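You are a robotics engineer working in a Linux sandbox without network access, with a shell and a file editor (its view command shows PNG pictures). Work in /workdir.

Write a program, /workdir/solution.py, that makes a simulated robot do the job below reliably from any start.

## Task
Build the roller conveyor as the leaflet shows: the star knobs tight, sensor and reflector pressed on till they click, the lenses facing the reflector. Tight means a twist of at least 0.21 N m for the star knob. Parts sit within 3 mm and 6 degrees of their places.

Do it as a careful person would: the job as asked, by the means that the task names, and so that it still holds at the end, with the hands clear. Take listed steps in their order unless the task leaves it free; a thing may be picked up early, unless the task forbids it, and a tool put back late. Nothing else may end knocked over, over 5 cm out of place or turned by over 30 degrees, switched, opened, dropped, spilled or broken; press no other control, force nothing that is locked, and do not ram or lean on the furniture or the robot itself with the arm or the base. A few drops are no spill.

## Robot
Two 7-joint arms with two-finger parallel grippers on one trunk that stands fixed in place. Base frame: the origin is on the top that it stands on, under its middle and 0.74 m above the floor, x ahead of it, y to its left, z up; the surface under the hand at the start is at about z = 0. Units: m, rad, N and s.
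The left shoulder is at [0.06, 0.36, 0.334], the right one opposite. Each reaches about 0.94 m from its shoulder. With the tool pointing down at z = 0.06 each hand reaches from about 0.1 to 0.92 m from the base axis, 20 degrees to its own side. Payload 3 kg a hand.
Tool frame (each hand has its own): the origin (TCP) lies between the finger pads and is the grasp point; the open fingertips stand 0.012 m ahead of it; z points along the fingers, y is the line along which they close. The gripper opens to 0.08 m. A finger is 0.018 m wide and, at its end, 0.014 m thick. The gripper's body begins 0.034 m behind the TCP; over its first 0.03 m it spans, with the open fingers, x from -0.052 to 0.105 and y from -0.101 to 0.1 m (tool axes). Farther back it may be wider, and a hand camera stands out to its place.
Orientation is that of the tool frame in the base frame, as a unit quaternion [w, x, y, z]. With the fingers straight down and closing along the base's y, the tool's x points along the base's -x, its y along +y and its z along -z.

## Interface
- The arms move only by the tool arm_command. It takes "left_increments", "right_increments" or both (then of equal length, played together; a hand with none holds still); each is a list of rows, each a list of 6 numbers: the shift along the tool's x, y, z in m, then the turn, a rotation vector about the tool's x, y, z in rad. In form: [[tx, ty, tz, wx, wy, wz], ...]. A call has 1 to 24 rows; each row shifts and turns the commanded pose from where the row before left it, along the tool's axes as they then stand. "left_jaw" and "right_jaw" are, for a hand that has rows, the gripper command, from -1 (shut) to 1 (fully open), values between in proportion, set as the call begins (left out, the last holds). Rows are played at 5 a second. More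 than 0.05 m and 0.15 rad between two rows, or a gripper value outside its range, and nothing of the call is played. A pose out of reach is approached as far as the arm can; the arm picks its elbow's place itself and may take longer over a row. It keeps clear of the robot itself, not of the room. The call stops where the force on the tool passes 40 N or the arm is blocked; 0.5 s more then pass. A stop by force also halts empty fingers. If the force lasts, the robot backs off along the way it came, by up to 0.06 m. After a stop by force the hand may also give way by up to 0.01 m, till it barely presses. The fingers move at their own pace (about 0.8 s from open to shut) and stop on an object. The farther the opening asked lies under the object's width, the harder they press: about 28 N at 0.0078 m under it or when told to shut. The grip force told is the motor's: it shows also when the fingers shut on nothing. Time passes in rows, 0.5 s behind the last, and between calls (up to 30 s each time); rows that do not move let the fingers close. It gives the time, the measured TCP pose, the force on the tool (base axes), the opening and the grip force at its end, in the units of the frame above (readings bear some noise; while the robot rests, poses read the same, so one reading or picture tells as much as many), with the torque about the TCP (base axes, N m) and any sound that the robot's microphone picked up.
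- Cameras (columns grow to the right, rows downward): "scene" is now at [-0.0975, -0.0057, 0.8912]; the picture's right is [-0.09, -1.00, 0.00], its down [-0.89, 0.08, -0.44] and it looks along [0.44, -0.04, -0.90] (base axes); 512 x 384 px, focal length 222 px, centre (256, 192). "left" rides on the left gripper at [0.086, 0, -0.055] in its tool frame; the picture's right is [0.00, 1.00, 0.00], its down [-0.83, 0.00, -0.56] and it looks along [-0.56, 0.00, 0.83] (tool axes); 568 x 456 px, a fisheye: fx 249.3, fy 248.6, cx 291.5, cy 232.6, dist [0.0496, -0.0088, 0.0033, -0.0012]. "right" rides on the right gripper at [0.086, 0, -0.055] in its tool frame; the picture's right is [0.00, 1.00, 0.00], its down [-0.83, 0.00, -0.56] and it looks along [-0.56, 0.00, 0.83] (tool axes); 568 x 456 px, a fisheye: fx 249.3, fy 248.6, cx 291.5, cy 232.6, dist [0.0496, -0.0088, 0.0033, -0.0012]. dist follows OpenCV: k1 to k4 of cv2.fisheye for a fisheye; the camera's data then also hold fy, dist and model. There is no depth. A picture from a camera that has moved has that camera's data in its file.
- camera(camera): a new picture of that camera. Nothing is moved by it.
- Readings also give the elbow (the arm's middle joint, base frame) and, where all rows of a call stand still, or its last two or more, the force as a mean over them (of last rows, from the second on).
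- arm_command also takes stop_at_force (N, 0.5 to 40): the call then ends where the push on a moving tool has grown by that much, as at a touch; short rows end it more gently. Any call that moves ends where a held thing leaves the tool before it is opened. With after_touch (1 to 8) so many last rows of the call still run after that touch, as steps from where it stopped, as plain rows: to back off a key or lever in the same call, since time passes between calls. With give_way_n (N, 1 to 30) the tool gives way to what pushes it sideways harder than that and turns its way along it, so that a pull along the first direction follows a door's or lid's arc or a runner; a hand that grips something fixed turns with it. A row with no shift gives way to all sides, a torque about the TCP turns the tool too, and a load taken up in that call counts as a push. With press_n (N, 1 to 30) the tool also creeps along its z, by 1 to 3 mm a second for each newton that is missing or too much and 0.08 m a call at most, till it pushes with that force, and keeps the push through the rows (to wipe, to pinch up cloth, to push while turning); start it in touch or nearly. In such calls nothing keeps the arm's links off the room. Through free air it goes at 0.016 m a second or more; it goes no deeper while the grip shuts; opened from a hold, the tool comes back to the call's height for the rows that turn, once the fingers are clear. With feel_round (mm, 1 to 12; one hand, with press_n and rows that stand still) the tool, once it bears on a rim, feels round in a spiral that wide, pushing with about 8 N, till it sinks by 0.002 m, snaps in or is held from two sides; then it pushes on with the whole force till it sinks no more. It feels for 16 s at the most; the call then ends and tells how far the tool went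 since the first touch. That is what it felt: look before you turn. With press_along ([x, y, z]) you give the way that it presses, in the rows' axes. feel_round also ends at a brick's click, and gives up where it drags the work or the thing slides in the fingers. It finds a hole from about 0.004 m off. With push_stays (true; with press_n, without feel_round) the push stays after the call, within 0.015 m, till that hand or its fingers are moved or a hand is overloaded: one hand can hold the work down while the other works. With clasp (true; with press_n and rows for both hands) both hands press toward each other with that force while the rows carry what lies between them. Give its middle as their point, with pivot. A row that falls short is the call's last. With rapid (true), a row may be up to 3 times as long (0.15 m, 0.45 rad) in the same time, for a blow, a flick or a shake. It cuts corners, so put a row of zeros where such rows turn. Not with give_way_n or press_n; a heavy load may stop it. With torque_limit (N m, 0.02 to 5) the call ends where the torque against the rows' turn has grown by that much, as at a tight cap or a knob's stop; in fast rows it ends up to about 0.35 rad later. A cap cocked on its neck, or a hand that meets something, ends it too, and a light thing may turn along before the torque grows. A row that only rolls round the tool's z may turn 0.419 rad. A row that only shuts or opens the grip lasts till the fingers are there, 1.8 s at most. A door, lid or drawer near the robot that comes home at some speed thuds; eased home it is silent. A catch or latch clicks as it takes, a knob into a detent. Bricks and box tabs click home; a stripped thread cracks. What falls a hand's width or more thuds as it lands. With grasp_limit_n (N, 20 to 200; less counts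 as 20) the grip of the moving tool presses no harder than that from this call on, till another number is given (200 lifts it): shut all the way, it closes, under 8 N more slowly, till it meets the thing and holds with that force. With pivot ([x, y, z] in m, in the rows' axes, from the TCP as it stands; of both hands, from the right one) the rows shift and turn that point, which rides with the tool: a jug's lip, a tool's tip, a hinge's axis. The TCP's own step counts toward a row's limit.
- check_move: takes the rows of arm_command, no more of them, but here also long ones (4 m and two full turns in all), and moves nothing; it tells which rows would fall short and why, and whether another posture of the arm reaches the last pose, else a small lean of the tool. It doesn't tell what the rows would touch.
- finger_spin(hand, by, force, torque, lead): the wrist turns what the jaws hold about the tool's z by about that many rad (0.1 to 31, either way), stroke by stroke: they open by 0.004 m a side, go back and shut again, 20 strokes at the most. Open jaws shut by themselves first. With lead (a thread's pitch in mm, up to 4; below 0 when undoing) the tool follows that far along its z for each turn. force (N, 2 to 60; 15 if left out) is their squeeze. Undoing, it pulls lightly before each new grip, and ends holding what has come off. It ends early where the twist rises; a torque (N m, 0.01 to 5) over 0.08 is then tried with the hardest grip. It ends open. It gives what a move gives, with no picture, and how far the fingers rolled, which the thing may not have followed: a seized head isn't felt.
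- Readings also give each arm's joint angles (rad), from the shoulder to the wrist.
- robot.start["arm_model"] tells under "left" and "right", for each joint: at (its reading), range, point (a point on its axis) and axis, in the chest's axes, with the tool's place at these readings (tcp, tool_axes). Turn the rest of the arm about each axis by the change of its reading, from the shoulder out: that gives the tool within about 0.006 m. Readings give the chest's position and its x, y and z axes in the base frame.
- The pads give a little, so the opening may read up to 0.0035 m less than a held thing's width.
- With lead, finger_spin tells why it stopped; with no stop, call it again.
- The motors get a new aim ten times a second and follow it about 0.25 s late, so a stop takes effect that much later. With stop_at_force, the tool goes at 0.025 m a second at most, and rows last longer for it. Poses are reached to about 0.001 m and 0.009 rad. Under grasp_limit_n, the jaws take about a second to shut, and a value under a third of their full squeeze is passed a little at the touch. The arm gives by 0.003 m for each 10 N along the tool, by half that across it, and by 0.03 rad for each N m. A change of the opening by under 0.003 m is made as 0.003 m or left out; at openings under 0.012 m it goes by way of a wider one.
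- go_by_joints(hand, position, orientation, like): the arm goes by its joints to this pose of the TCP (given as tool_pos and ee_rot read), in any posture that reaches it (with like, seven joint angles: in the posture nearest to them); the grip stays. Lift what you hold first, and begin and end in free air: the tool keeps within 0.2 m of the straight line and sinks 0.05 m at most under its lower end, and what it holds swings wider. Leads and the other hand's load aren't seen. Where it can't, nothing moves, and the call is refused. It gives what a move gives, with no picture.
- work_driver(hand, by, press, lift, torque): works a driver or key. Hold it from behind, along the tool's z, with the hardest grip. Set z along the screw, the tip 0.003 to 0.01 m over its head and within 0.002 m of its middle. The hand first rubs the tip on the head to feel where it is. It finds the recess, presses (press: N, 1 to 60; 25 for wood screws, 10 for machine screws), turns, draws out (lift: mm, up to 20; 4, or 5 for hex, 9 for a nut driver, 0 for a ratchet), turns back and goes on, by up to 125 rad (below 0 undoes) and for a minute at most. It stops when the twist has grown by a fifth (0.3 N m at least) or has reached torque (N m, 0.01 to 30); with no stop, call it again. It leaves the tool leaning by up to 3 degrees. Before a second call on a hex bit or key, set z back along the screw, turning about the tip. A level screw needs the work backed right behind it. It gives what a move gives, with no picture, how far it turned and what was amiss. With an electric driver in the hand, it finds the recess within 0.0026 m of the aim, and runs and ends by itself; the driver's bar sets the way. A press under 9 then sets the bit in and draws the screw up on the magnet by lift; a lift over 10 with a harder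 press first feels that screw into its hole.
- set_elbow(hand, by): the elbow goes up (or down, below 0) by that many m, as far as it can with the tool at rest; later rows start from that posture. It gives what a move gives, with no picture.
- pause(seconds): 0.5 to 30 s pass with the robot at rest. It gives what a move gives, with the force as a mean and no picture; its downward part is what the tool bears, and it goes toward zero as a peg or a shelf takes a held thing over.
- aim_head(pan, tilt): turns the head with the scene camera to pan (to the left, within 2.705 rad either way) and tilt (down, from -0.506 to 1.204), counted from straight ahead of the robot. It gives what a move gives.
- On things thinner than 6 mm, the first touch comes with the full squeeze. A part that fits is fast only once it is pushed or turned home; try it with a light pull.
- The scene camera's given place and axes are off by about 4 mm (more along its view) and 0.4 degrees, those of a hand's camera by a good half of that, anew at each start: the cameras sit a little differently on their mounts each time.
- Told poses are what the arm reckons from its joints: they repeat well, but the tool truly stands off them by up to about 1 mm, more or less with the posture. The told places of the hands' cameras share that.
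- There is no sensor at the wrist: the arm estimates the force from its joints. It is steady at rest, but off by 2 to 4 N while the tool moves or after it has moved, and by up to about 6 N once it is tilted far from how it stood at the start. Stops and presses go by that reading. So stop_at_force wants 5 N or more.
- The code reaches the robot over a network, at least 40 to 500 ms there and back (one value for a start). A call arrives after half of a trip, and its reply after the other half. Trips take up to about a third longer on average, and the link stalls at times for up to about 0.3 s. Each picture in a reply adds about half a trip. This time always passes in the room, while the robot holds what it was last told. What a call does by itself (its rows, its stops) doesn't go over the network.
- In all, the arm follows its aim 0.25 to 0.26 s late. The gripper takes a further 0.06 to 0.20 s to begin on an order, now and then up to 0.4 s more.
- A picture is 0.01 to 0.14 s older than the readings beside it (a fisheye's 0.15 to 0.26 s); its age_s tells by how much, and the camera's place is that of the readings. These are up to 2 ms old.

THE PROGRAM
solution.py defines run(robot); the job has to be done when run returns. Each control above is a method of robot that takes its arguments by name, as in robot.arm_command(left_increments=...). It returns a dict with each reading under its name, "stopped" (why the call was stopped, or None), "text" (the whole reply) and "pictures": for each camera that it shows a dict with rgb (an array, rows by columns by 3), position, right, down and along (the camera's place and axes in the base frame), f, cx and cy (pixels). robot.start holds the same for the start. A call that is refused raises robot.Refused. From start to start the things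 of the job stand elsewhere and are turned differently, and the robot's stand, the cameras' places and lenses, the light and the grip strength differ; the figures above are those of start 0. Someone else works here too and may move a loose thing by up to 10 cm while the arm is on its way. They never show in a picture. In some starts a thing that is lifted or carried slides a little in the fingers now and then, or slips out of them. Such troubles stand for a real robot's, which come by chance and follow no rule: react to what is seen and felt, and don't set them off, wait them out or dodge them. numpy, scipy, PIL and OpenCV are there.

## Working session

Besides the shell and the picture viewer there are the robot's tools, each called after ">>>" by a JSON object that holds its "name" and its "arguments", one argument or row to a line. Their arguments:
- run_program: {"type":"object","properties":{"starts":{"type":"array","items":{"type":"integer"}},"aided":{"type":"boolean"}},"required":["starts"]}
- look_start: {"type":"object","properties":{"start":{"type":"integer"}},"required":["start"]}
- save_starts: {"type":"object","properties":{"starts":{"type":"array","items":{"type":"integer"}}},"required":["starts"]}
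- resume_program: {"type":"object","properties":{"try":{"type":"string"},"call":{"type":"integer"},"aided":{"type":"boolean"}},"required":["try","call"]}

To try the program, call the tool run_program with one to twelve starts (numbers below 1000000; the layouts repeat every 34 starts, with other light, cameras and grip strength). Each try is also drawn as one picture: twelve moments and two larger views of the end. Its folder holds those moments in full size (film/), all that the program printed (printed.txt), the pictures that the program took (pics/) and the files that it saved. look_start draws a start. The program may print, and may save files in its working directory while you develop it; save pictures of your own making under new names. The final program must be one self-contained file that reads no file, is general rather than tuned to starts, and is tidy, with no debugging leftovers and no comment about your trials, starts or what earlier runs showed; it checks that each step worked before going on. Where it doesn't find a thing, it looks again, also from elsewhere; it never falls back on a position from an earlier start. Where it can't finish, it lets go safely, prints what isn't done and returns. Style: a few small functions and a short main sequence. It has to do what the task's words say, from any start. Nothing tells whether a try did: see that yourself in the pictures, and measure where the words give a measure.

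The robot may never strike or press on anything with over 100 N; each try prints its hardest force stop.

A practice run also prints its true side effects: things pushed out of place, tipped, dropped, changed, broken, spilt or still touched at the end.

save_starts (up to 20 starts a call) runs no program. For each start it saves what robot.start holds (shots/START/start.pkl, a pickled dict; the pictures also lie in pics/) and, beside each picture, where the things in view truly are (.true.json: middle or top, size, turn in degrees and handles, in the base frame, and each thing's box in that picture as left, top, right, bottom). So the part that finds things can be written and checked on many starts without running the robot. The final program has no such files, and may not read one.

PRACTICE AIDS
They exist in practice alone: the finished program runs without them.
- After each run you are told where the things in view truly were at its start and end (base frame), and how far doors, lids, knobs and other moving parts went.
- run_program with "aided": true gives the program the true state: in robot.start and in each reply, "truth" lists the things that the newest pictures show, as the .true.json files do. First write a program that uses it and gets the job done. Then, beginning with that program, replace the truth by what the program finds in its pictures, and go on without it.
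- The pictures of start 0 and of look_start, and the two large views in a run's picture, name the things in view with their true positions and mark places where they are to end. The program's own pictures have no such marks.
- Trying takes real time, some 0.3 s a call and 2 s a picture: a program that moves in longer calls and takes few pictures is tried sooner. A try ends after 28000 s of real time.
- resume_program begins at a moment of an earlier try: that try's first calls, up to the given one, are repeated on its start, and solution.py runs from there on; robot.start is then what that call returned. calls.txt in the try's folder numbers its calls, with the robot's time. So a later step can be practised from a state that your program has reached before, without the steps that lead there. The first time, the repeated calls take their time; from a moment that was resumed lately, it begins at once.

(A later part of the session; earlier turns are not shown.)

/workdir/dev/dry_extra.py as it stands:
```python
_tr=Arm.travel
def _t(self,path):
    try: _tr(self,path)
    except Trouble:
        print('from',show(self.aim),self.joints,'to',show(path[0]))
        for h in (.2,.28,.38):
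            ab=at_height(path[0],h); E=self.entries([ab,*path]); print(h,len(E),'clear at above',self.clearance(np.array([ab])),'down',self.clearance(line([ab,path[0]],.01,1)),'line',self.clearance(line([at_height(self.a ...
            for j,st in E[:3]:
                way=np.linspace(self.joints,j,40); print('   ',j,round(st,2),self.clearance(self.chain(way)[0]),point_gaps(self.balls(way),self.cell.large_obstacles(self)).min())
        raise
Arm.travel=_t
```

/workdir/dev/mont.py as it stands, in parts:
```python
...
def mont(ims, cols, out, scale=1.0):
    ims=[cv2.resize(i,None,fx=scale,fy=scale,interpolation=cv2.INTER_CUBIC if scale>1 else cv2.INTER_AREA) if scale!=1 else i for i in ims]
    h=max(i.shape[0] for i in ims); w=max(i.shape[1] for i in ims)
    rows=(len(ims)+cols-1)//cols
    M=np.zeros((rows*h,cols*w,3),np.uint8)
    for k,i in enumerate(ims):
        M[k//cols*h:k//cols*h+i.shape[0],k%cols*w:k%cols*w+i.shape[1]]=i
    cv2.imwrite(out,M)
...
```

```bash
cd /workdir && cat dev/src/5_cell.py dev/src/6_take.py
```

```text
# ---------------------------------------------------------------- the things on the table

TABLE_TOP = (0.06, 0.72, -0.6, 0.6)
UNSEEN = boxes((100, 800, -600, 600, 0, 90), (600, 800, -400, 400, 0, 270))
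STOCK = {DRIVE_ROLLER: 1, STEEL_ROLLER: 6, GUIDE: 2, KNOB: 4, SENSOR: 1, REFLECTOR: 1, END_STOP: 1}


@dataclass(eq=False)
class Thing:
    kind: Kind
    pose: np.ndarray
    fitted: bool = False

    @property
    def solids(self):
        return self.pose @ self.kind.solids


class Cell:
    """The robot and what it knows of the things on the table."""

    def __init__(self, robot):
        self.robot, self.state, self.things = robot, robot.start, []
        self.frame = self.leaflet = None
        self.arms = [Arm(self, 'left'), Arm(self, 'right')]

    def do(self, control, **arguments):
        self.state = getattr(self.robot, control)(**arguments)
        return self.state

    def other(self, arm):
        return self.arms[arm is self.arms[0]]

    def use(self, arm):
        """Makes way for an arm: only one of them is ever over the table."""
        if not self.other(arm).parked:
            self.other(arm).park()
        arm.parked = False

    def loose(self, kind):
        return [thing for thing in self.things if thing.kind is kind and not thing.fitted]

    def solids(self, *without):
        return np.concatenate([ROBOT_BODY, *[thing.solids for thing in self.things if thing not in without]])

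    def obstacles(self, arm, *without):
        return np.concatenate([TABLE, self.other(arm).resting, self.solids(*without), NOTHING if self.frame else UNSEEN])

    def large_obstacles(self, arm):
        fixed = [self.frame.pose @ boxes((-87, 87, -197, 197, -60, 35))] if self.frame else [UNSEEN]
        return np.concatenate([TABLE, ROBOT_BODY, self.other(arm).resting, *fixed,
                               self.leaflet.solids if self.leaflet else NOTHING])

    def find(self, kind, views, count, area=TABLE_TOP, without=(), yaws=None):
        """The poses of up to so many things of a kind that are not yet known, the surest first."""
        others = [thing for thing in self.things if thing not in without]
        blockers, results = self.solids(*without), []
        screens = np.concatenate([ROBOT_BODY, *[thing.solids for thing in others if thing.kind in (FRAME, LEAFLET)]])
        taken = self.solids(*without, *[thing for thing in others if thing.kind in RACKS and 'roller' in kind.name])
        for start, score in sweep(views, kind, area, screens, 2 * count + 4, yaws):
            if score > 0.7 and gap(start @ kind.solids, taken) > -9 * MM:
                doubt = 4 + 30 * kind.half[1]
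                place, share = max((fit(views, kind, start @ turn(z=guess * DEG), (doubt, doubt, 1, 0.3, 0.3, 5), blockers,
                                        (doubt, 0.7 * doubt, 4, 3, 2, 1.5)) for guess in kind.guesses), key=lambda found: found[1])
                results.append((score + share, share, place))
        found = []
        for _, share, place in sorted(results, key=lambda result: -result[0]):
            if share > 0.35 and len(found) < count and gap(place @ kind.solids, taken) > -5 * MM:
                found.append(place)
                taken = np.concatenate([taken, place @ kind.solids])
        return found


def views_from(arm, poses):
    views = []
    for goal in poses:
        arm.travel([goal])
        views.append(arm.look())
    return views


def calibrate(arm, views, frame):
    """Finds how the hand's camera sits on its mount from views of the frame, and corrects the views."""
    cameras = [inv(view.camera) for view in views]
    spread = np.array([6, 6, 0.3, 0.1, 0.1, 1.5, 2.5, 2.5, 2.5, 0.3, 0.3, 0.3]) * np.tile(np.repeat([MM, DEG], 3), 2)
    values, share = match(views, FRAME, lambda v: [inv(pose(v[6:9], v[9:])) @ camera @ frame @ pose(v[:3], v[3:6])
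                                                   for camera in cameras], spread, NOTHING, (8, 6, 4, 3, 2, 1.5, 1.5))
    if share < 0.5:
        raise Trouble(f'the {arm.name} camera does not see the frame clearly')
    arm.mount = pose(values[6:9], values[9:])
    for view in views:
        view.camera = view.camera @ arm.mount
    return frame @ pose(values[:3], values[3:6])


def find_leaflet(cell, arm):
    cell.use(arm)
    x, y = cell.frame.pose[:2, 3]
    for aside in (0, 0.15, -0.15):
        views = views_from(arm, [pointing_down(x + 0.09, y + aside, 0.37) @ turn(y=-0.25)])
        for place in cell.find(LEAFLET, views, 1, (x + 0.095, x + 0.3, y - 0.3, y + 0.3), [cell.leaflet],
                               np.arange(-40, 41, 2) * DEG):
            cell.things = [thing for thing in cell.things if thing is not cell.leaflet] + [Thing(LEAFLET, place)]
            cell.leaflet = cell.things[-1]
            return
    raise Trouble('the leaflet is not to be seen')


def survey(cell):
    """Looks the table over with both hands' cameras and notes all that is on it."""
    for arm in cell.arms:
        arm.move(at_height(arm.aim, 0.38), pointing_down(0.42, arm.side * 0.42, 0.38))
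        arm.resting = arm.solids()
    overview, frames = [], []
    for arm in cell.arms[::-1]:
        cell.use(arm)
        views = views_from(arm, [pointing_down(0.38, 0.04 + arm.side * 0.32, 0.28) @ turn(y=0.4),
                                 *[pointing_down(0.38, 0.05, 0.21, yaw * arm.side) for yaw in (-1.3, 0, 1.3)],
                                 pointing_down(0.42, 0.05, 0.24) @ turn(y=0.4)])
        if not frames:
            starts = [start @ turn(z=yaw) for start, _ in sweep(views, FRAME, TABLE_TOP, NOTHING, 2) for yaw in (0, np.pi)]
            frames.append(max((fit(views, FRAME, start, (8, 8, 1, 0.3, 0.3, 2), NOTHING, (9, 7, 5, 4, 3))
                               for start in starts), key=lambda found: found[1])[0])
        frames.append(calibrate(arm, views, frames[-1]))
        overview += [views[0], views[4]]
    cell.frame = Thing(FRAME, frames[1] @ pose(*np.split(difference(*frames[1:]) / 2, 2)), True)
    cell.things.append(cell.frame)
    find_leaflet(cell, cell.arms[0])
    for kind, count in {**dict.fromkeys(RACKS, 1), **STOCK}.items():
        cell.things += [Thing(kind, place) for place in cell.find(kind, overview, count)]


# ---------------------------------------------------------------- taking parts and setting them down

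def raised(of, height):
    return shift(z=height) @ of


def spread_fingers(kind):
    return kind.width + 2 * kind.play


def grasps(kind):
    """Tool poses in a part's axes, as (cost, pose, pose once the fingers have squared the part)."""
    for yaw, skew, offset, height, pitch, roll in product(
            range(0, 360, 360 // kind.symmetry), (0, -20, 20) if kind is KNOB else (0,), kind.offsets, kind.heights,
            (0, -10, 10, -20, 20, -30, 30, 45), (0, -5, 5, -9, 9, -13, 13)):
        square = turn(z=yaw * DEG) @ pointing_down(-offset * MM, 0, height * MM) @ turn(y=pitch * DEG)
        cost = (0.1 * kind.offsets.index(offset) + 0.2 * kind.heights.index(height)
                + 0.025 * (abs(skew) + abs(pitch)) + 0.1 * abs(roll))
        yield cost, turn(z=skew * DEG) @ square @ turn(x=roll * DEG), square


def way_out(cell, thing):
    """The least level shift after which a thing can be lifted past the frame."""
    for length, angle in product((0, 0.01, 0.02, 0.03, 0.045), np.arange(8) * np.pi / 4):
        slide = shift(length * np.cos(angle), length * np.sin(angle))
        lift = line([slide @ thing.pose, raised(slide @ thing.pose, 0.07)], 0.01, 1)
        way = line([thing.pose, slide @ thing.pose], 0.004, 1)
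        now = gap(thing.solids, cell.frame.solids)
        if (gap(lift[:, None] @ thing.kind.solids, cell.frame.solids) > 4 * MM
                and gap(way[:, None] @ thing.kind.solids, cell.solids(thing)) >= min(now, 0) - MM):
            return slide
    return np.eye(4)


def tightness(cell, arm, thing, path):
    """The cost of the open hand's coming near things on a path."""
    hand = line(path, 0.012, 1)[:, None] @ hand_boxes(spread_fingers(thing.kind))
    room = gap(hand, cell.obstacles(arm, thing), 8 * MM)
    return 2 * (1 - room / (8 * MM)) ** 2 if room > MM else np.inf


def awkwardness(arm, path):
    """The cost of an arm's coming down to a path and following it."""
    entries = arm.entries([at_height(path[0], SWING_HEIGHT), *path])
    return max(entries[0][1] - 0.5, 0) if entries else np.inf


def cheapest(options):
    """The option with the least sum of costs, as (sum, option). Each comes with an iterator of its costs, none
    below 0, which is run only as far as needed."""
    queue = [(0.0, index, option, costs) for index, (option, costs) in enumerate(options)]
    while queue:
        total, index, option, costs = heappop(queue)
        cost = next(costs, None)
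        if cost is None:
            return total, option
        if cost < np.inf:
            heappush(queue, (total + cost, index, option, costs))
    return np.inf, None


def best_target(cell, arm, thing, grip, targets):
    """The target at which an arm can best put a thing that it holds with this grip, as (cost, target)."""
    def costs(tool):
        yield 0.2 * abs(heading(tool @ turn(y=np.pi)))
        yield tightness(cell, arm, thing, [raised(tool, 0.05), tool])
        yield awkwardness(arm, [tool])

    if thing.kind is KNOB and grip[2, 2] > -0.997:
        return np.inf, None
    return cheapest((target, costs(target @ inv(grip))) for target in targets)


def choose(cell, thing, targets):
    """The arm and the grasp that suit a thing best, if possible one with which it can go straight to a target."""
    slide, strains, onward = way_out(cell, thing), {}, {}

    def costs(arm, cost, grasp, square):
        tool = thing.pose @ grasp
        yield cost + 0.2 * arm.parked + 0.3 * (arm.side * tool[1, 3] < -0.1)
        path = [tool, slide @ tool, raised(slide @ tool, 0.09)]
        yield tightness(cell, arm, thing, [raised(tool, 0.09), *path])
        key = arm, grasp[:3, :3].tobytes()
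        if key not in strains:
            strains[key] = awkwardness(arm, path)
        yield strains[key]
        key = arm, square.tobytes()
        if key not in onward:
            onward[key] = min(best_target(cell, arm, thing, inv(square), targets)[0], 3)
        yield onward[key] * bool(targets)

    _, best = cheapest(((arm, grasp, square, slide), costs(arm, cost, grasp, square))
                       for cost, grasp, square in grasps(thing.kind) for arm in cell.arms)
    if best is None:
        raise Trouble(f'no hand gets at the {thing.kind.name}')
    return best


def confirm(cell, thing, views, doubt):
    """Measures a lying thing anew; tells whether it is there."""
    place, share = fit(views, thing.kind, thing.pose, (doubt, doubt, 0.7, 0.5, 0.5, doubt), cell.solids(thing),
                       (2 + 2 * doubt, 4, 3, 2, 1.5))
    if share > 0.35:
        thing.pose = place
    return share > 0.35


def inspect(arm, view):
    """Measures how the held thing sits in the fingers."""
    kind = arm.held.kind
    if abs(arm.reading('width') - kind.width) > 6 * MM:
        raise Trouble(f'the {kind.name} is not in the fingers')
    place, share = fit([view], kind, arm.pose @ arm.grip, (2.5, 0.5, 1, 0.7, 2, 0.7), NOTHING, (10, 7, 5, 3, 2, 1.5))
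    arm.grip = inv(arm.pose) @ place


def take(cell, thing, targets):
    """Picks a thing up and returns the arm that holds it."""
    arm, grasp, square, slide = choose(cell, thing, targets)
    cell.use(arm)
    tool = thing.pose @ grasp
    arm.travel([raised(tool, 0.09), tool, raised(slide @ tool, 0.09)])
    views = [arm.look()]
    if not confirm(cell, thing, views, 3):
        raise Trouble(f'the {thing.kind.name} is no longer where it was')
    depth = thing.kind.half[2] - grasp[2, 3] + 0.012
    arm.move(raised(thing.pose @ grasp, depth + 0.012), rest=1, opening=spread_fingers(thing.kind))
    views.append(arm.look())
    if not (confirm(cell, thing, views[1:], 1.5) and confirm(cell, thing, views, 1)):
        raise Trouble(f'the {thing.kind.name} is no longer where it was')
    tool = thing.pose @ grasp
    arm.move(raised(tool, depth + 0.004), tool, stop_at_force=12)
    arm.set_fingers(0)
    arm.held, arm.grip = thing, inv(square)
    arm.move(slide @ tool, raised(slide @ tool, 0.05), rest=1)
    inspect(arm, arm.look())
    return arm


def release(arm, height=0.05):
    thing = arm.held
    thing.pose, arm.held = arm.pose @ arm.grip, None
    arm.set_fingers(spread_fingers(thing.kind))
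    arm.move(raised(arm.aim, height), rest=1)


def set_down(cell, arm):
    """Stands the held thing on the nearest free spot of the table."""
    thing = arm.held
    now = arm.pose @ arm.grip
    spots = [shift(x, y, thing.kind.half[2]) @ turn(z=heading(now))
             for x, y in product(np.arange(0.2, 0.56, 0.03), np.arange(-0.5, 0.51, 0.03))]
    around = boxes((-45, 45, -45, 45, 0, 10), (-100, 100, -100, 100, 30, 100))
    for spot in sorted(spots, key=lambda spot: apart(spot, now)):
        if (gap(spot @ around, cell.solids(thing)) > 0 and gap(spot @ thing.kind.solids, cell.solids(thing)) > 0.025
                and best_target(cell, arm, thing, arm.grip, [spot])[0] < 1.5):
            tool = spot @ inv(arm.grip)
            arm.travel([raised(tool, 0.03), tool])
            arm.command([raised(tool, -1.5 * MM)], stop_at_force=6)
            release(arm)
            thing.pose = shift(*thing.pose[:2, 3], thing.kind.half[2]) @ turn(z=heading(thing.pose))
            return
    raise Trouble(f'there is no free spot for the {thing.kind.name}')


def fetch(cell, thing, targets):
    """Gets a thing into a hand so that it can be put at one of the targets; returns the arm and that target."""
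    for _ in range(3):
        arm = take(cell, thing, targets)
        cost, target = best_target(cell, arm, thing, arm.grip, targets)
        if cost < np.inf:
            return arm, target
        set_down(cell, arm)
    raise Trouble(f'no grip on the {thing.kind.name} suits its place')
```

```bash
cd /workdir && cat /tmp/m.py dev/debug.py dev/build.sh dev/dry.py dev/data.py; ls runs
```

```text
def aligned(cell, arm, target):
    view = arm.look()
    inspect(arm, view)
    frame, share = fit([view], FRAME, cell.frame.pose, (1.5, 1.5, 0.7, 0.15, 0.15, 0.25),
                       np.concatenate([cell.solids(cell.frame, arm.held), arm.pose @ arm.grip @ arm.held.kind.solids]))
    log('grip', show(arm.grip))
    return frame @ inv(cell.frame.pose) @ target @ inv(arm.grip)

def places(cell, kind, x, y, z, yaw):
    return [cell.frame.pose @ shift(x*MM, y*MM, z*MM) @ turn(z=(yaw + k*360/kind.symmetry)*DEG) for k in range(kind.symmetry)]

def bring(cell, thing, targets, depth):
    arm, target = fetch(cell, thing, targets)
    tool = target @ inv(arm.grip)
    arm.travel([raised(tool, depth + 0.015), tool])
    tool = aligned(cell, arm, target)
    arm.move(raised(tool, depth + 0.003), rest=1)
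    tool = aligned(cell, arm, target)
    log('off', dshow(raised(tool, depth + 0.003), arm.pose))
    return arm, target, tool

def drop_in(cell, thing, targets, depth):
    arm, target, tool = bring(cell, thing, targets, depth)
    r = arm.command([raised(tool, depth + 0.001), raised(tool, -0.002)], stop_at_force=8)
    log('after', dshow(tool, arm.pose))
    if arm.pose[2, 3] - tool[2, 3] > 0.003:
        r = arm.command([], rest=2, press_n=10, feel_round=3)
        log(r['text']); log('after feel', dshow(tool, arm.pose))
    arm.look()
    release(arm); thing.fitted = True
    fit([arm.look()], thing.kind, target, (2, 2, 2, 2, 2, 2), cell.solids(thing))

def run(robot):
    cell = Cell(robot)
    survey(cell)
    near = lambda kind: max(cell.loose(kind), key=lambda t: t.pose[1, 3])
    drop_in(cell, near(DRIVE_ROLLER), places(cell, DRIVE_ROLLER, 0, NOTCHES[0], -8.5, 0), 0.012)
    drop_in(cell, near(STEEL_ROLLER), places(cell, STEEL_ROLLER, 0, NOTCHES[1], -8.5, 0), 0.012)
    drop_in(cell, min(cell.loose(GUIDE), key=lambda t: t.pose[0, 3]), places(cell, GUIDE, -76, 26, 8, 90), 0.028)
    save_state('state1.pkl')
    thing = near(KNOB)
    arm, target, tool = bring(cell, thing, places(cell, KNOB, -76, STUDS[0], 27.5, 0), 0.012)
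    r = arm.command([raised(tool, 0.013), raised(tool, 0)], stop_at_force=6)
    log('after', dshow(tool, arm.pose)); arm.look()
    for k in range(4):
        r = cell.do('finger_spin', hand=arm.name, by=31, force=15, torque=0.3, lead=1)
        log(r['text']); log('after', dshow(tool, arm.pose)); arm.reckon(True); arm.look()
        if 'tight' in r['text'] or 'rose' in r['text']: break
    release(arm); thing.fitted = True; arm.look()
    thing = near(REFLECTOR)
    arm, target, tool = bring(cell, thing, places(cell, REFLECTOR, -76, PEG, 18, 0), 0.011)
    r = arm.command([raised(tool, 0.012), raised(tool, -0.001)], stop_at_force=8)
    log('after', dshow(tool, arm.pose), r['text']); arm.look()
    r = arm.command([], rest=8, press_n=20)
    log('after', dshow(tool, arm.pose), r['text']); arm.look()
    release(arm); thing.fitted = True; arm.look()
    drop_in(cell, near(END_STOP), places(cell, END_STOP, 0, SLOT, -1, 0), 0.024)


# ---- development logging
import pickle, time, traceback
np.set_printoptions(precision=2, suppress=True, linewidth=220)
LOG = open('log.txt', 'w'); SHOTS = []; CELL = []; NCALL = [0]
def log(*a):
    t = CELL[0].state.get('time', 0) if CELL else 0
    print(f'[{t:6.1f} #{NCALL[0]}]', *a, file=LOG, flush=True)
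def show(P): 
    return f'{P[:3,3]*1000}{Rotation.from_matrix(P[:3,:3]).as_rotvec()/DEG}'
def dshow(A, B):
    d = difference(A, B); return f'{d[:3]*1000}{d[3:]/DEG}'
_init = Cell.__init__
def _i(self, robot):
    _init(self, robot); CELL[:] = [self]
Cell.__init__ = _i
_ir = Arm.in_reach
def _r(self, w):
    NCALL[0] += 1; r = _ir(self, w)
    if not r: log('not in reach')
    return r
Arm.in_reach = _r
_do = Cell.do
def _d(self, control, **kw):
    NCALL[0] += 1; r = _do(self, control, **kw)
    side = kw.get('hand') or ('left' if 'left_increments' in kw else 'right')
    opts = {k: v for k, v in kw.items() if 'increments' not in k and k not in ('like', 'position', 'orientation')}
    known = ('time', 'left_', 'right_', 'chest', 'head', 'stopped', 'text', 'pictures', 'truth')
    extra = {k: v for k, v in r.items() if not k.startswith(known)}
    log(control, side, len(kw.get(side + '_increments', [])), opts, np.array(r[side + '_tool_pos']) * 1000, 'F', np.array(r[side + '_force']), 'w', r[side + '_width'], r['stopped'] or '', extra or '')
    return r
Cell.do = _d
_look = Arm.look
def _l(self):
    v = _look(self); NCALL[0] += 1; v.n = len(SHOTS)
    SHOTS.append(dict(name=self.name, call=NCALL[0], pic={k: x for k, x in v.lens.items() if k != 'rgb'}, tool=self.pose, mount=self.mount, width=float(self.reading('width')), fits=[]))
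    log('look', self.name, v.n); return v
Arm.look = _l
QUIET = []
_find = Cell.find
def _f(self, kind, views, *a, **k):
    QUIET.append(1)
    try: r = _find(self, kind, views, *a, **k)
    finally: QUIET.pop()
    log('find', kind.name, [v.n for v in views], [show(p) for p in r]); return r
Cell.find = _f
_fit = fit
def fit(views, kind, start, spread, blockers, *a, **k):
    r = _fit(views, kind, start, spread, blockers, *a, **k)
    if len(views) <= 3 and not QUIET:
        log('   fit', kind.name, [v.n for v in views], dshow(start, r[0]), f'{r[1]:.2f}')
        for v in views: SHOTS[v.n]['fits'].append((kind.name, start, r[0], r[1], np.float32(blockers), spread))
    return r
def save_state(name='state.pkl'):
    c = CELL[0]
    pickle.dump(dict(things=[(t.kind.name, t.kind.half, t.pose, t.fitted) for t in c.things], mounts=[a.mount for a in c.arms]), open(name, 'wb'))
def finish():
    pickle.dump(SHOTS, open('shots.pkl', 'wb'))
    if CELL: save_state()
_run = run
def run(robot):
    try:
        _run(robot)
    except Exception:
        log(traceback.format_exc()); print(traceback.format_exc()[-600:])
    finally:
        finish()
#!/bin/bash
# usage: build.sh [extra files...]
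cd /workdir; cat dev/src/[1-9]_*.py "$@" > solution.py; python3 -m py_compile solution.py && wc -l solution.py
"""dry run of the planner with a kinematic fake robot: python3 dev/dry.py main.py starts..."""
import sys, time, traceback; sys.path.insert(0,'/workdir/dev')
from data import *
exec(code()+(open(sys.argv[1]).read() if sys.argv[1]!='-' else ''))
np.set_printoptions(precision=1,suppress=True,linewidth=200)
import os; VERB=os.environ.get('V')
LEAF=pickle.load(open('/workdir/dev/leaf.pkl','rb'))
def log(*a):
    if VERB: print(*a)
def show(P): return f'{P[:3,3]*1000}{Rotation.from_matrix(P[:3,:3]).as_rotvec()/DEG}'
dshow=lambda a,b:''
save_state=lambda *a:None
def world(s):
    T=truth(s); F=shift(.407,round((LEAF[s][0][1,3]-.043)/.1)*.1+.043,.06); W={FRAME:[F]}
    L=F@LEAF[s][1]; W[LEAFLET]=[shift(L[0,3],L[1,3],.006)@turn(z=heading(L))]
    while gap(W[LEAFLET][0]@LEAFLET.solids,F@FRAME.solids)<0: W[LEAFLET][0]=shift(.002)@W[LEAFLET][0]
    if s==27: T.append(dict(name='light sensor',centre=[.18,-.385,.018],yaw=-100))
    for k in STOCK:
        W[k]=[shift(*t['centre'][:2],k.height)@turn(z=(t['yaw']+{END_STOP:90,SENSOR:-90,REFLECTOR:90}.get(k,0))*DEG) for t in T if t['name']==k.name]
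    R=W[DRIVE_ROLLER]+W[STEEL_ROLLER]
    for k,sg in zip(RACKS,(1,-1)):
        r=[p for p in R if (p[1,3]-F[1,3])*sg>0]; W[k]=[shift(*np.mean([p[:2,3] for p in r],0),.011)@turn(z=heading(r[0]))]
    return W
class Fake:
    class Refused(Exception): pass
    def __init__(s,n):
        s.start=pickle.load(open(f'/workdir/shots/{n}/start.pkl','rb')); s.st={k:v for k,v in s.start.items() if k not in('pictures',)}; s.t=0; s.calls=0; s.notes=[]; s.aims={}
    def arm(s,n): return [a for a in CELL[0].arms if a.name==n][0]
    def put(s,a,q):
        P=a.chain(q[None])[0][0]; s.st=dict(s.st); s.st[a.name+'_joint angles']=q; s.st[a.name+'_tool_pos']=P[:3,3]
        s.st[a.name+'_ee_rot']=np.roll(Rotation.from_matrix(P[:3,:3]).as_quat(),1); s.st.update(stopped=None,text='tight click',time=s.t,sound='click'); s.calls+=1; return s.st
    def rows(s,a,rows):
        P=a.aim; ps=[P]
        for r in rows: P=P@pose(r[:3],r[3:]); ps.append(P)
        return line(ps,.02,.1)
    def arm_command(s,**k):
        n='left' if 'left_increments' in k else 'right'; a=s.arm(n); P=s.aims.get(n,a.pose); ps=[P]
        for r in k[n+'_increments']:
            assert norm(r[:3])<=.05 and norm(r[3:])<=.15
            P=P@pose(r[:3],r[3:]); ps.append(P)
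        s.aims[n]=P; ps=line(ps,.02,.1); tr=a.track(a.joints[None],ps)[0]; s.t+=.2*len(k[n+'_increments'])+.8
        if (tr<a.low).any() or (tr>a.high).any(): s.notes.append(f'LIMIT {n} {show(P)}')
        room=point_gaps(a.balls(tr),a.cell.large_obstacles(a)).min()
        if room<.07: s.notes.append(f'LINK {room:.3f} {show(P)}')
        st=s.put(a,tr[-1])
        if n+'_jaw' in k:
            w=(k[n+'_jaw']+1)*.04
            if w<.001:
                t=min((t for t in a.cell.things if t.kind in STOCK),key=lambda t:apart(t.pose,P)); w=t.kind.width-.001
            st[n+'_width']=w
        return st
    def check_move(s,**k):
        n='left' if 'left_increments' in k else 'right'; a=s.arm(n); tr=a.track(a.joints[None],s.rows(a,k[n+'_increments']))[0]; s.t+=.3
        return dict(text='bad' if (tr<a.low).any() or (tr>a.high).any() else 'every row is in reach')
    def go_by_joints(s,hand,position,orientation,like):
        a=s.arm(hand); s.t+=3; s.aims.pop(hand,None); return s.put(a,np.array(like))
    def finger_spin(s,hand,**k):
        a=s.arm(hand); s.t+=10; return s.put(a,a.joints)
    def pause(s,**k): return s.st
CELL=[]; _init=Cell.__init__
def _i(self,robot): _init(self,robot); CELL[:]=[self]
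Cell.__init__=_i
class V0: camera=np.eye(4)
Arm.look=lambda self:V0()
def fit(views,kind,start,*a,**k): return start,.9
def sweep(views,kind,*a,**k): return [(W[kind][0],1)]
def calibrate(arm,views,frame): return W[FRAME][0]
Cell.find=lambda self,kind,views,count,*a,**k:W[kind][:count]
_choose=choose
def choose(cell,thing,targets):
    t0=time.time(); r=_choose(cell,thing,targets); arm,g,sq,sl=r[:4]; T=thing.pose@g
    ang=Rotation.from_matrix((turn(z=-heading(T@turn(y=np.pi)))@T@turn(y=np.pi))[:3,:3]).as_rotvec()/DEG
    room=gap(line([raised(T,.09),T],.01,1)[:,None]@hand_boxes(spread_fingers(thing.kind)),cell.obstacles(arm,thing))*1000
    odd=abs(ang).max()>1 or norm(sl[:3,3])>0 or time.time()-t0>5
    txt=f"{thing.kind.name.split()[-1]}{np.round(thing.pose[:2,3]*1000).astype(int)} {arm.name[0]} yaw{heading(T@turn(y=np.pi))/DEG:.0f} tilt{np.round(ang[:2]).astype(int)} off{np.round(g[[0,2],3]*1000)} slide{np.round(sl[:2,3]*1000).astype(int)} room{room:.1f} {time.time()-t0:.0f}s"
    log(txt)
    if odd: cell.robot.notes.append(txt)
    return r
_sd=set_down
def set_down(cell,arm,*a):
    t=arm.held; _sd(cell,arm,*a); cell.robot.notes.append(f'setdown{np.round(t.pose[:2,3]*1000).astype(int)}')
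if os.path.exists('/workdir/dev/dry_extra.py'): exec(open('/workdir/dev/dry_extra.py').read())
for s in map(int,sys.argv[2:]):
    W=world(s); R=Fake(s); t0=time.time()
    try: run(R); res='ok'
    except Exception as e:
        res='FAIL '+repr(e)
        if VERB or not isinstance(e,Trouble): traceback.print_exc()
    print(s,res,f'sim{R.t:.0f}s real{time.time()-t0:.0f}s calls{R.calls}',' | '.join(R.notes),flush=True)
import pickle, glob, json, numpy as np
def survey(s):
    return pickle.load(open(glob.glob(f'/workdir/runs/00[67]_start{s}/log.pkl')[0],'rb'))
def truth(s):
    T=[]
    for f in sorted(glob.glob(f'/workdir/shots/{s%34}/pics/*.true.json')):
        for t in json.load(open(f))['things']:
            if not any(u['name']==t['name'] and np.allclose(u['centre'],t['centre'],atol=2e-3) for u in T): T.append(t)
    return T
STARTS=[0,3,6,7,9,21,25,27]
def code():
    return ''.join(open(f).read() for f in sorted(glob.glob('/workdir/dev/src/[1-9]_*.py')))
def overlay(view, items, scale=2, crop=None):
    import cv2
    im=cv2.resize(np.ascontiguousarray(view.lens['rgb'][:,:,::-1]),None,fx=scale,fy=scale,interpolation=cv2.INTER_CUBIC)
    im=(255*(im/255.)**0.7).astype(np.uint8)
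    for edges,world,blockers in items:
        pl=np.linalg.inv(view.camera)@world
        e=view.visible(edges,pl,blockers)
        for p in view.pixels(e[:,0]@pl[:3,:3].T+pl[:3,3]):
            q=((p+0.5)*scale-0.5).round().astype(int); im[q[1],q[0]]=(255,0,255)
            if scale>2: im[q[1]:q[1]+2,q[0]:q[0]+2]=(255,0,255)
    if crop is not None:
        c=view.pixels((np.linalg.inv(view.camera)@np.r_[crop[0],1])[:3]); r=crop[1]*scale
        im=cv2.getRectSubPix(im,(2*r,2*r),tuple(float(x) for x in np.round((c+0.5)*scale)+0.5))
    return im
def shots(d, g):
    import cv2, os
    S=pickle.load(open(d+'/shots.pkl','rb')); st=pickle.load(open(d+'/state.pkl','rb')); V=[]
    for s in S:
        p=s['pic']
        if 'rgb' in p: p['rgb']=cv2.imdecode(p['rgb'],1)
        else: p['rgb']=cv2.imread(f"{d}/pics/{s['call']:03d}_{s['name']}.png")[:,:,::-1].copy()
        v=g['View'](p,g['told_camera'](p)@st['mounts'][s['name']=='right'],s['tool']@np.concatenate([g['finger_boxes'](s['width']),g['HAND']]))
        v.fits=s['fits']; v.tool=s['tool']; V.append(v)
    return V,st
003_start0
004_start0
005_start0
006_start0
006_start3
007_start21
007_start25
007_start27
007_start6
007_start7
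007_start9
008_start0
008_start16
008_start5
008_start9
009_start25
009_start5
010_start25
010_start5
```

```bash
cd /workdir && cp /tmp/m.py dev/m_exp1.py; sed -n '/#11[89]\]/,$p' runs/010_start5/log.txt | sed "s/{'left joints allow.*z of': \[[^]]*\]//; s/{'right joints allow.*z of': \[[^]]*\]//" | cut -c1-420 | head -60; sed -n 115,135p runs/010_start5/calls.txt; ls runs/010_start5/pics | tail -12
```

```text
[ 168.1 #118] arm_command right 1 {'right_jaw': -1.0} [278.6 202.   22.3] F [-0.8  0.   0.3] w 0.0275  {"right joints allow a turn about the tool's z of": [1.396, -5.411]}
[ 169.5 #119] arm_command right 4 {} [278.3 202.3  72.1] F [-1.2  0.3  0.3] w 0.0275  {"right joints allow a turn about the tool's z of": [1.396, -5.411]}
[ 169.5 #120] look right 34
[ 169.5 #120]    fit star knob [34] [0.57 0.09 0.54][ 1.23  2.07 -0.16] 0.53
[ 172.2 #122] arm_command right 8 {} [331.1  88.  124.9] F [ 0.8  2.3 -0.1] w 0.0275  {"right joints allow a turn about the tool's z of": [1.745, -5.411]}
[ 172.2 #123] look right 35
[ 172.2 #123]    fit star knob [35] [-0.58  0.3  -0.27][ 0.34  0.41 -0.3 ] 0.55
[ 172.2 #123]    fit frame [35] [0.65 0.48 0.08][-0.05  0.11  0.06] 0.78
[ 172.2 #123] grip [0.35 0.18 9.7 ][ -87.91 -153.71    0.17]
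[ 173.5 #124] arm_command right 2 {} [331.9  88.6 113.1] F [ 1.7 -0.2  0.7] w 0.0275  {"right joints allow a turn about the tool's z of": [1.745, -5.411]}
[ 173.5 #125] look right 36
[ 173.5 #125]    fit star knob [36] [-0.52  0.29  0.71][ 0.29  1.05 -0.2 ] 0.56
[ 173.5 #125]    fit frame [36] [0.71 0.23 0.5 ][-0.06  0.16  0.06] 0.76
[ 173.5 #125] grip [ 0.82 -0.1   8.96][ -87.13 -152.94   -0.26]
[ 173.5 #125] off [ 0.43 -0.4  -0.2 ][0.98 0.84 0.12]
[ 175.2 #126] arm_command right 2 {'stop_at_force': 6} [332.3  89.  107.4] F [1.2 1.4 1.1] w 0.0275 stopped in row 2 (right hand): the force on the tool changed by as much as was asked; the commanded pose now lies on the row's line, as far along as the tool got {"right joints allow a turn about the tool's z of": [1.745, -5.411]}
[ 175.2 #126] after [-0.51  0.34 -9.45][-0.05  0.26  0.02]
[ 175.2 #127] look right 37
[ 195.7 #128] finger_spin right 0 {'hand': 'right', 'by': 31, 'force': 15, 'torque': 0.3, 'lead': 1} [339.4  93.2 111.4] F [1.5 1.5 1. ] w 0.0133 the grip shut on nothing {'fingers rolled': 1.047, 'strokes': 1}
[ 195.7 #128] time: 195.7
left_tool_pos: [0.2502, 0.6602, 0.3599]
left_ee_rot: [0.0, -0.295, 0.956, 0.001]
left_force: [1.1, 2.5, -0.2]
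left_mean force: [1.07, 2.57, -0.27]
left_ft_torque: [-0.35, 0.31, -0.08]
left_width: 0.0326
left_finger_force: 0.0
left_joint angles: [-1.436, -0.677, 0.375, 2.587, 0.248, 1.206, -0.63]
left_elbow: [0.0719, 0.2188, 0.6281]
right_tool_pos: [0.3394, 0.0932, 0.1114]
right_ee_rot: [-0.04, 0.866, -0.497, 0.018]
right_force: [1.5, 1.5, 1.0]
right_mean force: [1.82, 2.12, 0.75]
right_ft_torque: [-0.16, -0.4, 0.12]
right_width: 0.0133
right_finger_force: 17.5
right_joint angles: [0.915, 0.309, 0.096, 2.34, -0.154, 0.417, -0.956]
right_elbow: [0.16, -0.2169, 0.6099]
chest position: [0.0, 0.0001, 0.3339]
chest axes: [[1.0, 0.0, 0.0], [0.0, 1.0, 0.0], [0.0, 0.0, 1.0]]
head pan, tilt: [-0.096, 1.115]
fingers rolled: 1.047
strokes: 1
stopped: the grip shut on nothing
[ 195.7 #128] after [ -7.88   4.57 -12.88][   0.41   -1.34 -119.47]
[ 195.7 #129] look right 38
[ 216.9 #130] finger_spin right 0 {'hand': 'right', 'by': 31, 'force': 15, 'torque': 0.3, 'lead': 1} [339.4  83.  112. ] F [0.3 2.8 0.8] w 0.0 the grip shut on nothing {'fingers rolled': 3.491, 'strokes': 2}
[ 216.9 #130] time: 216.9
left_tool_pos: [0.2502, 0.6602, 0.3599]
left_ee_rot: [0.0, -0.295, 0.956, 0.001]
left_force: [1.2, 2.4, -0.4]
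left_mean force: [1.19, 2.47, -0.36]
left_ft_torque: [-0.34, 0.28, -0.08]
left_width: 0.0326
left_finger_force: 0.1
left_joint angles: [-1.436, -0.677, 0.375, 2.587, 0.248, 1.206, -0.63]
left_elbow: [0.0711, 0.2191, 0.6282]
right_tool_pos: [0.3394, 0.083, 0.112]
right_ee_rot: [-0.041, 0.766, -0.641, 0.009]
right_force: [0.3, 2.8, 0.8]
115 165.1 s arm_command
116 165.2 s camera
117 167.0 s arm_command
118 168.1 s arm_command
119 169.5 s arm_command
120 169.7 s camera
121 169.9 s check_move
122 172.2 s arm_command
123 172.3 s camera
124 173.5 s arm_command
125 173.7 s camera
126 175.2 s arm_command
127 175.3 s camera
128 195.7 s finger_spin
129 195.9 s camera
130 216.9 s finger_spin
131 217.1 s camera
132 219.3 s finger_spin
133 219.4 s camera
134 221.7 s finger_spin
135 221.8 s camera
148_right.json
148_right.png
151_right.json
151_right.png
154_right.json
154_right.png
156_right.json
156_right.png
158_right.json
158_right.png
161_right.json
161_right.png
```

View /workdir/runs/010_start5/film.png

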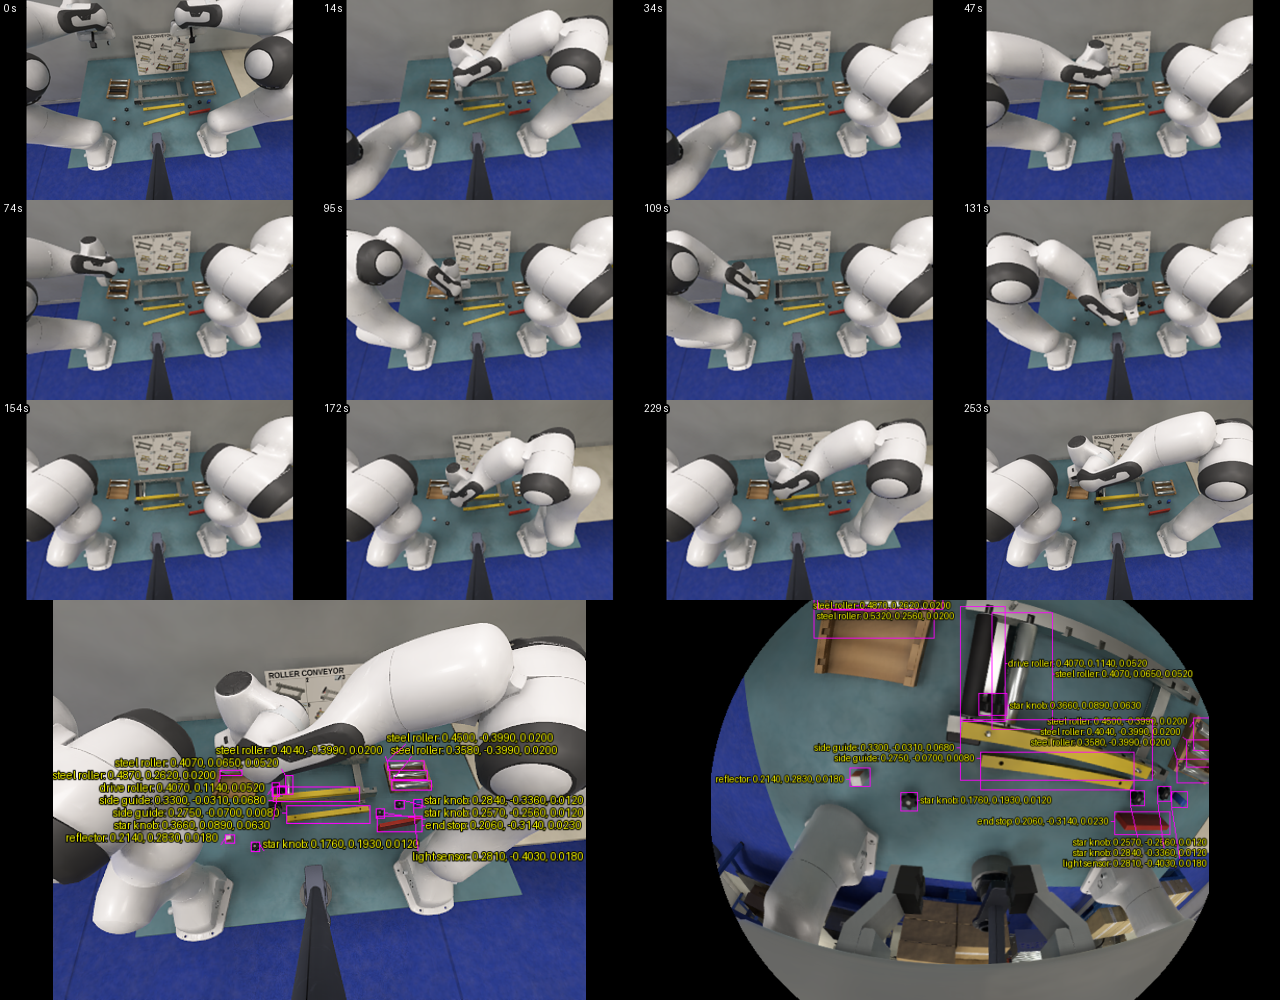

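```bash
cd /workdir && cat dev/mont.py; python3 - <<'E'
import cv2, numpy as np
rows=[]
for d,ns in (('010_start5',(125,127,129,131)),):
    ims=[cv2.imread(f'runs/{d}/pics/{n}_right.png') for n in ns]
    ims=[cv2.resize((255*(im[130:370,170:410]/255.)**0.7).astype(np.uint8),None,fx=2,fy=2,interpolation=cv2.INTER_CUBIC) for im in ims]
    rows=[np.hstack(ims[:2]),np.hstack(ims[2:])]
cv2.imwrite('v/a.png',np.vstack(rows))
E
grep -n "finger_spin\|after\|off \|not in reach\|Trouble" runs/010_start25/log.txt | cut -c1-260 | tail -22
```

```text
import sys, cv2, numpy as np
def mont(ims, cols, out, scale=1.0):
    ims=[cv2.resize(i,None,fx=scale,fy=scale,interpolation=cv2.INTER_CUBIC if scale>1 else cv2.INTER_AREA) if scale!=1 else i for i in ims]
    h=max(i.shape[0] for i in ims); w=max(i.shape[1] for i in ims)
    rows=(len(ims)+cols-1)//cols
    M=np.zeros((rows*h,cols*w,3),np.uint8)
    for k,i in enumerate(ims):
        M[k//cols*h:k//cols*h+i.shape[0],k%cols*w:k%cols*w+i.shape[1]]=i
    cv2.imwrite(out,M)
if __name__=='__main__':
    mont([cv2.imread(f) for f in sys.argv[4:]],int(sys.argv[2]),sys.argv[1],float(sys.argv[3]))
309:[ 266.2 #196] not in reach
310:[ 266.2 #197] not in reach
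311:[ 266.2 #198] not in reach
312:[ 266.2 #199] not in reach
314:[ 270.7 #201] not in reach
315:[ 270.7 #202] not in reach
316:[ 270.7 #203] not in reach
317:[ 270.7 #204] not in reach
318:[ 270.7 #205] not in reach
319:[ 270.7 #206] not in reach
320:[ 270.7 #207] not in reach
321:[ 270.7 #208] not in reach
324:[ 277.4 #212] not in reach
325:[ 277.4 #213] not in reach
326:[ 277.4 #214] not in reach
327:[ 277.4 #215] not in reach
328:[ 277.4 #216] not in reach
329:[ 277.4 #217] not in reach
330:[ 277.4 #218] not in reach
331:[ 277.4 #219] not in reach
348:    raise Trouble(f'the {self.name} arm finds no way to {path[0][:3, 3].round(3)}')
349:<run_path>.Trouble: the right arm finds no way to [0.23 0.29 0.13][ WARN:0@0.006] global loadsave.cpp:275 findDecoder imread_('runs/010_start5/pics/125_right.png'): can't open/read file: check file path/integrity
[ WARN:0@0.006] global loadsave.cpp:275 findDecoder imread_('runs/010_start5/pics/127_right.png'): can't open/read file: check file path/integrity
[ WARN:0@0.006] global loadsave.cpp:275 findDecoder imread_('runs/010_start5/pics/129_right.png'): can't open/read file: check file path/integrity
[ WARN:0@0.006] global loadsave.cpp:275 findDecoder imread_('runs/010_start5/pics/131_right.png'): can't open/read file: check file path/integrity
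Traceback (most recent call last):
  File "<stdin>", line 5, in <module>
TypeError: 'NoneType' object is not subscriptable
```

View /workdir/v/a.png

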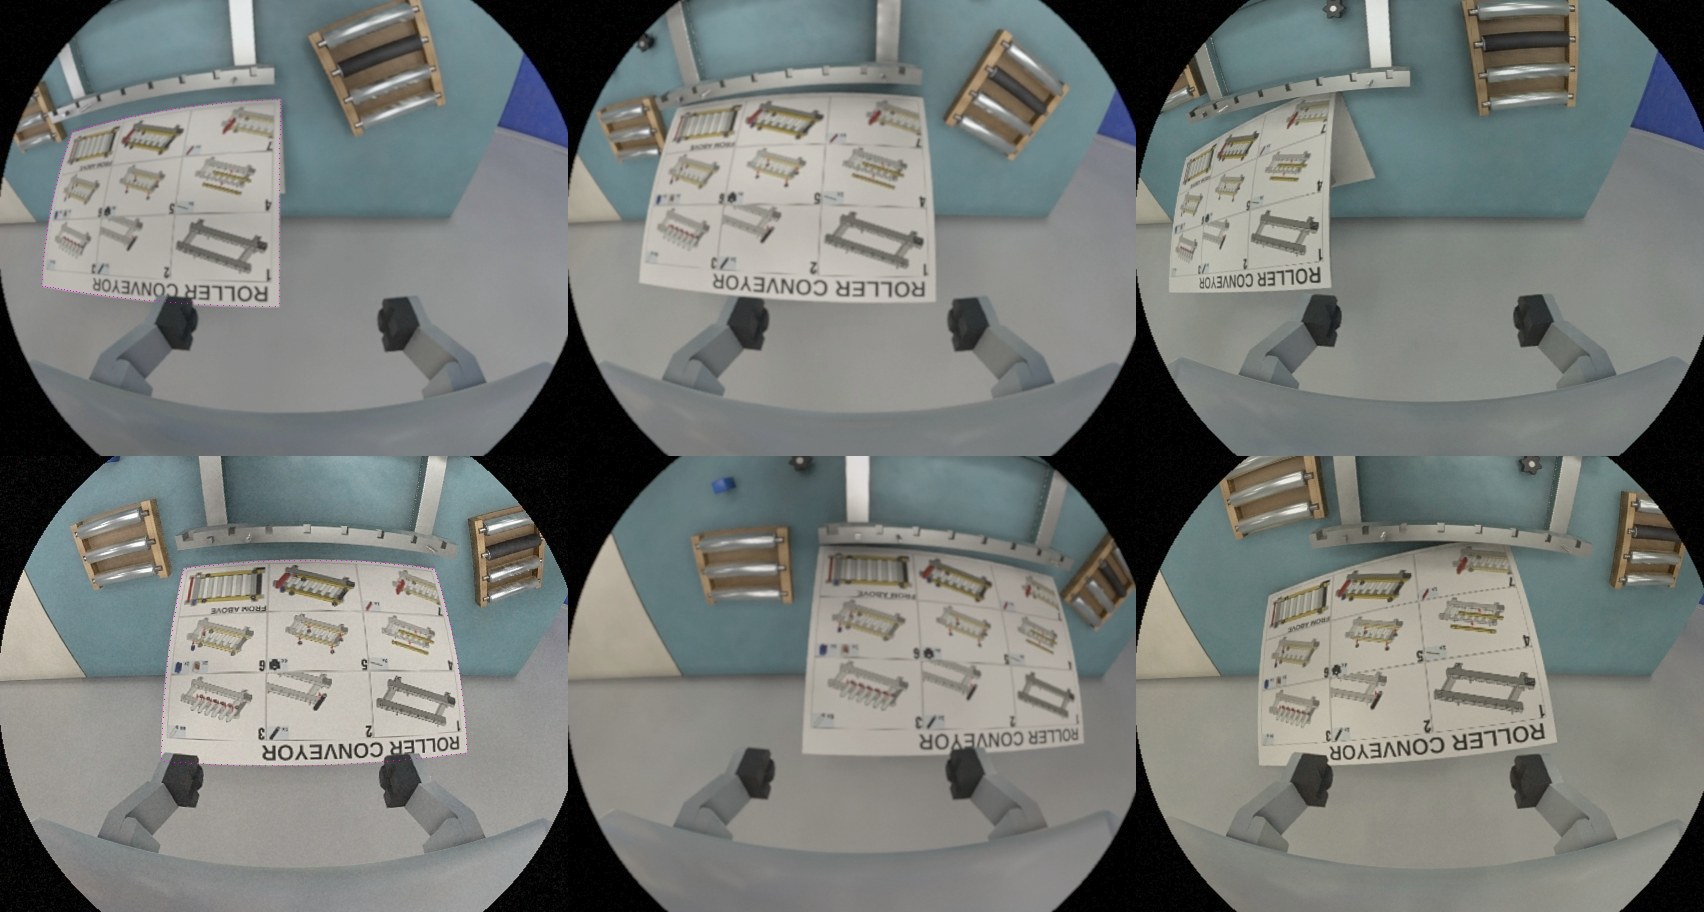

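```bash
cd /workdir && ls runs/010_start5/pics/*.png | xargs -n1 basename | tr '\n' ' '; echo; ls runs/010_start5; grep -n "look right 3[4-9]\|look right 4" runs/010_start5/log.txt | cut -c1-80; grep -n "finger_spin\|after\|off " runs/010_start25/log.txt | cut -c1-260 | tail -12
```

```text
000_left.png 000_right.png 000_scene.png 008_right.png 012_right.png 015_right.png 020_right.png 024_right.png 035_left.png 038_left.png 042_left.png 046_left.png 050_left.png 053_left.png 058_left.png 060_left.png 065_left.png 069_left.png 071_left.png 075_left.png 078_left.png 082_left.png 084_left.png 089_left.png 092_left.png 095_left.png 097_left.png 100_left.png 108_left.png 110_left.png 114_left.png 118_left.png 120_left.png 122_left.png 125_left.png 134_right.png 136_right.png 140_right.png 143_right.png 146_right.png 148_right.png 151_right.png 154_right.png 156_right.png 158_right.png 161_right.png 
calls.txt
film
film.png
log.txt
pics
printed.txt
shots.pkl
solution.py
state.pkl
state1.pkl
14:[  26.5 #20] look right 4
175:[ 169.5 #120] look right 34
178:[ 172.2 #123] look right 35
183:[ 173.5 #125] look right 36
190:[ 175.2 #127] look right 37
218:[ 195.7 #129] look right 38
246:[ 216.9 #131] look right 39
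274:[ 219.3 #133] look right 40
302:[ 221.7 #135] look right 41
305:[ 224.4 #138] look right 42
129:[ 169.5 #104] off [-0.17  0.14 -0.13][ 0.28  0.03 -0.16]
131:[ 172.4 #105] after [-0.57 -0.15  0.17][-0.2  -0.29 -0.08]
161:[ 202.5 #126] off [ 0.09 -0.83 -0.42][-0.05  0.19 -0.55]
163:[ 204.6 #127] after [-0.57  0.07 -9.71][-0.04  0.19 -0.09]
165:[ 225.7 #129] finger_spin right 0 {'hand': 'right', 'by': 31, 'force': 15, 'torque': 0.3, 'lead': 1} [331.5 189.2 102.1] F [ 0.7  0.2 -0.3] w 0.0 the grip shut on nothing {'fingers rolled': 1.047, 'strokes': 1}
191:[ 225.7 #129] after [ 0.15 -0.13 -6.73][   0.12    0.21 -119.74]
193:[ 228.6 #131] finger_spin right 0 {'hand': 'right', 'by': 31, 'force': 15, 'torque': 0.3, 'lead': 1} [331.5 189.2 102.1] F [ 0.6  0.1 -0.2] w 0.0 the jaws are shut, and hold nothing {'fingers rolled': 0.0, 'strokes': 0}
219:[ 228.6 #131] after [ 0.15 -0.13 -6.73][   0.12    0.21 -119.74]
221:[ 231.5 #133] finger_spin right 0 {'hand': 'right', 'by': 31, 'force': 15, 'torque': 0.3, 'lead': 1} [331.5 189.2 102.1] F [ 0.6  0.1 -0.2] w 0.0 the jaws are shut, and hold nothing {'fingers rolled': 0.0, 'strokes': 0}
247:[ 231.5 #133] after [ 0.15 -0.13 -6.73][   0.12    0.21 -119.74]
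249:[ 234.3 #135] finger_spin right 0 {'hand': 'right', 'by': 31, 'force': 15, 'torque': 0.3, 'lead': 1} [331.5 189.2 102.1] F [ 0.6  0.2 -0.2] w 0.0 the jaws are shut, and hold nothing {'fingers rolled': 0.0, 'strokes': 0}
275:[ 234.3 #135] after [ 0.15 -0.13 -6.73][   0.12    0.21 -119.74]
```

```bash
cd /workdir && python3 - <<'E'
s=open('dev/data.py').read()
s=s.replace("""    for s in S:
        p=s['pic']""","""    files=sorted((f for f in glob.glob(d+'/pics/*.png') if not os.path.basename(f).startswith('000')),key=lambda f:int(os.path.basename(f).split('_')[0]))[-len(S):]
    for s,f in zip(S,files):
        p=s['pic']""").replace("""cv2.imread(f"{d}/pics/{s['call']:03d}_{s['name']}.png")""","cv2.imread(f)")
open('dev/data.py','w').write(s)
E
cat > dev/crop.py <<'E'
"""crop.py out cols x0 x1 y0 y1 scale dir looks... : montage of crops of numbered looks"""
import sys,glob,os,cv2,numpy as np
sys.path.insert(0,'/workdir/dev')
from mont import mont
cols=int(sys.argv[1]); x0,x1,y0,y1=map(int,sys.argv[2].split(',')); sc=float(sys.argv[3]); ims=[]
for a in sys.argv[4:]:
    if not a.lstrip('-').isdigit():
        files=sorted((f for f in glob.glob(a+'/pics/*.png') if not os.path.basename(f).startswith('000')),key=lambda f:int(os.path.basename(f).split('_')[0])); continue
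    im=cv2.imread(files[int(a)])[y0:y1,x0:x1]
    im=cv2.resize((255*(im/255.)**0.7).astype(np.uint8),None,fx=sc,fy=sc,interpolation=cv2.INTER_CUBIC if sc>1 else cv2.INTER_AREA)
    cv2.putText(im,a,(3,14),0,.5,(255,0,255),1); ims.append(im)
mont(ims,cols,'/workdir/v/a.png')
E
python3 dev/crop.py 3 190,390,150,380 2 runs/010_start5 36 37 38 runs/010_start25 36 37 38
```

```text
(no output)
```

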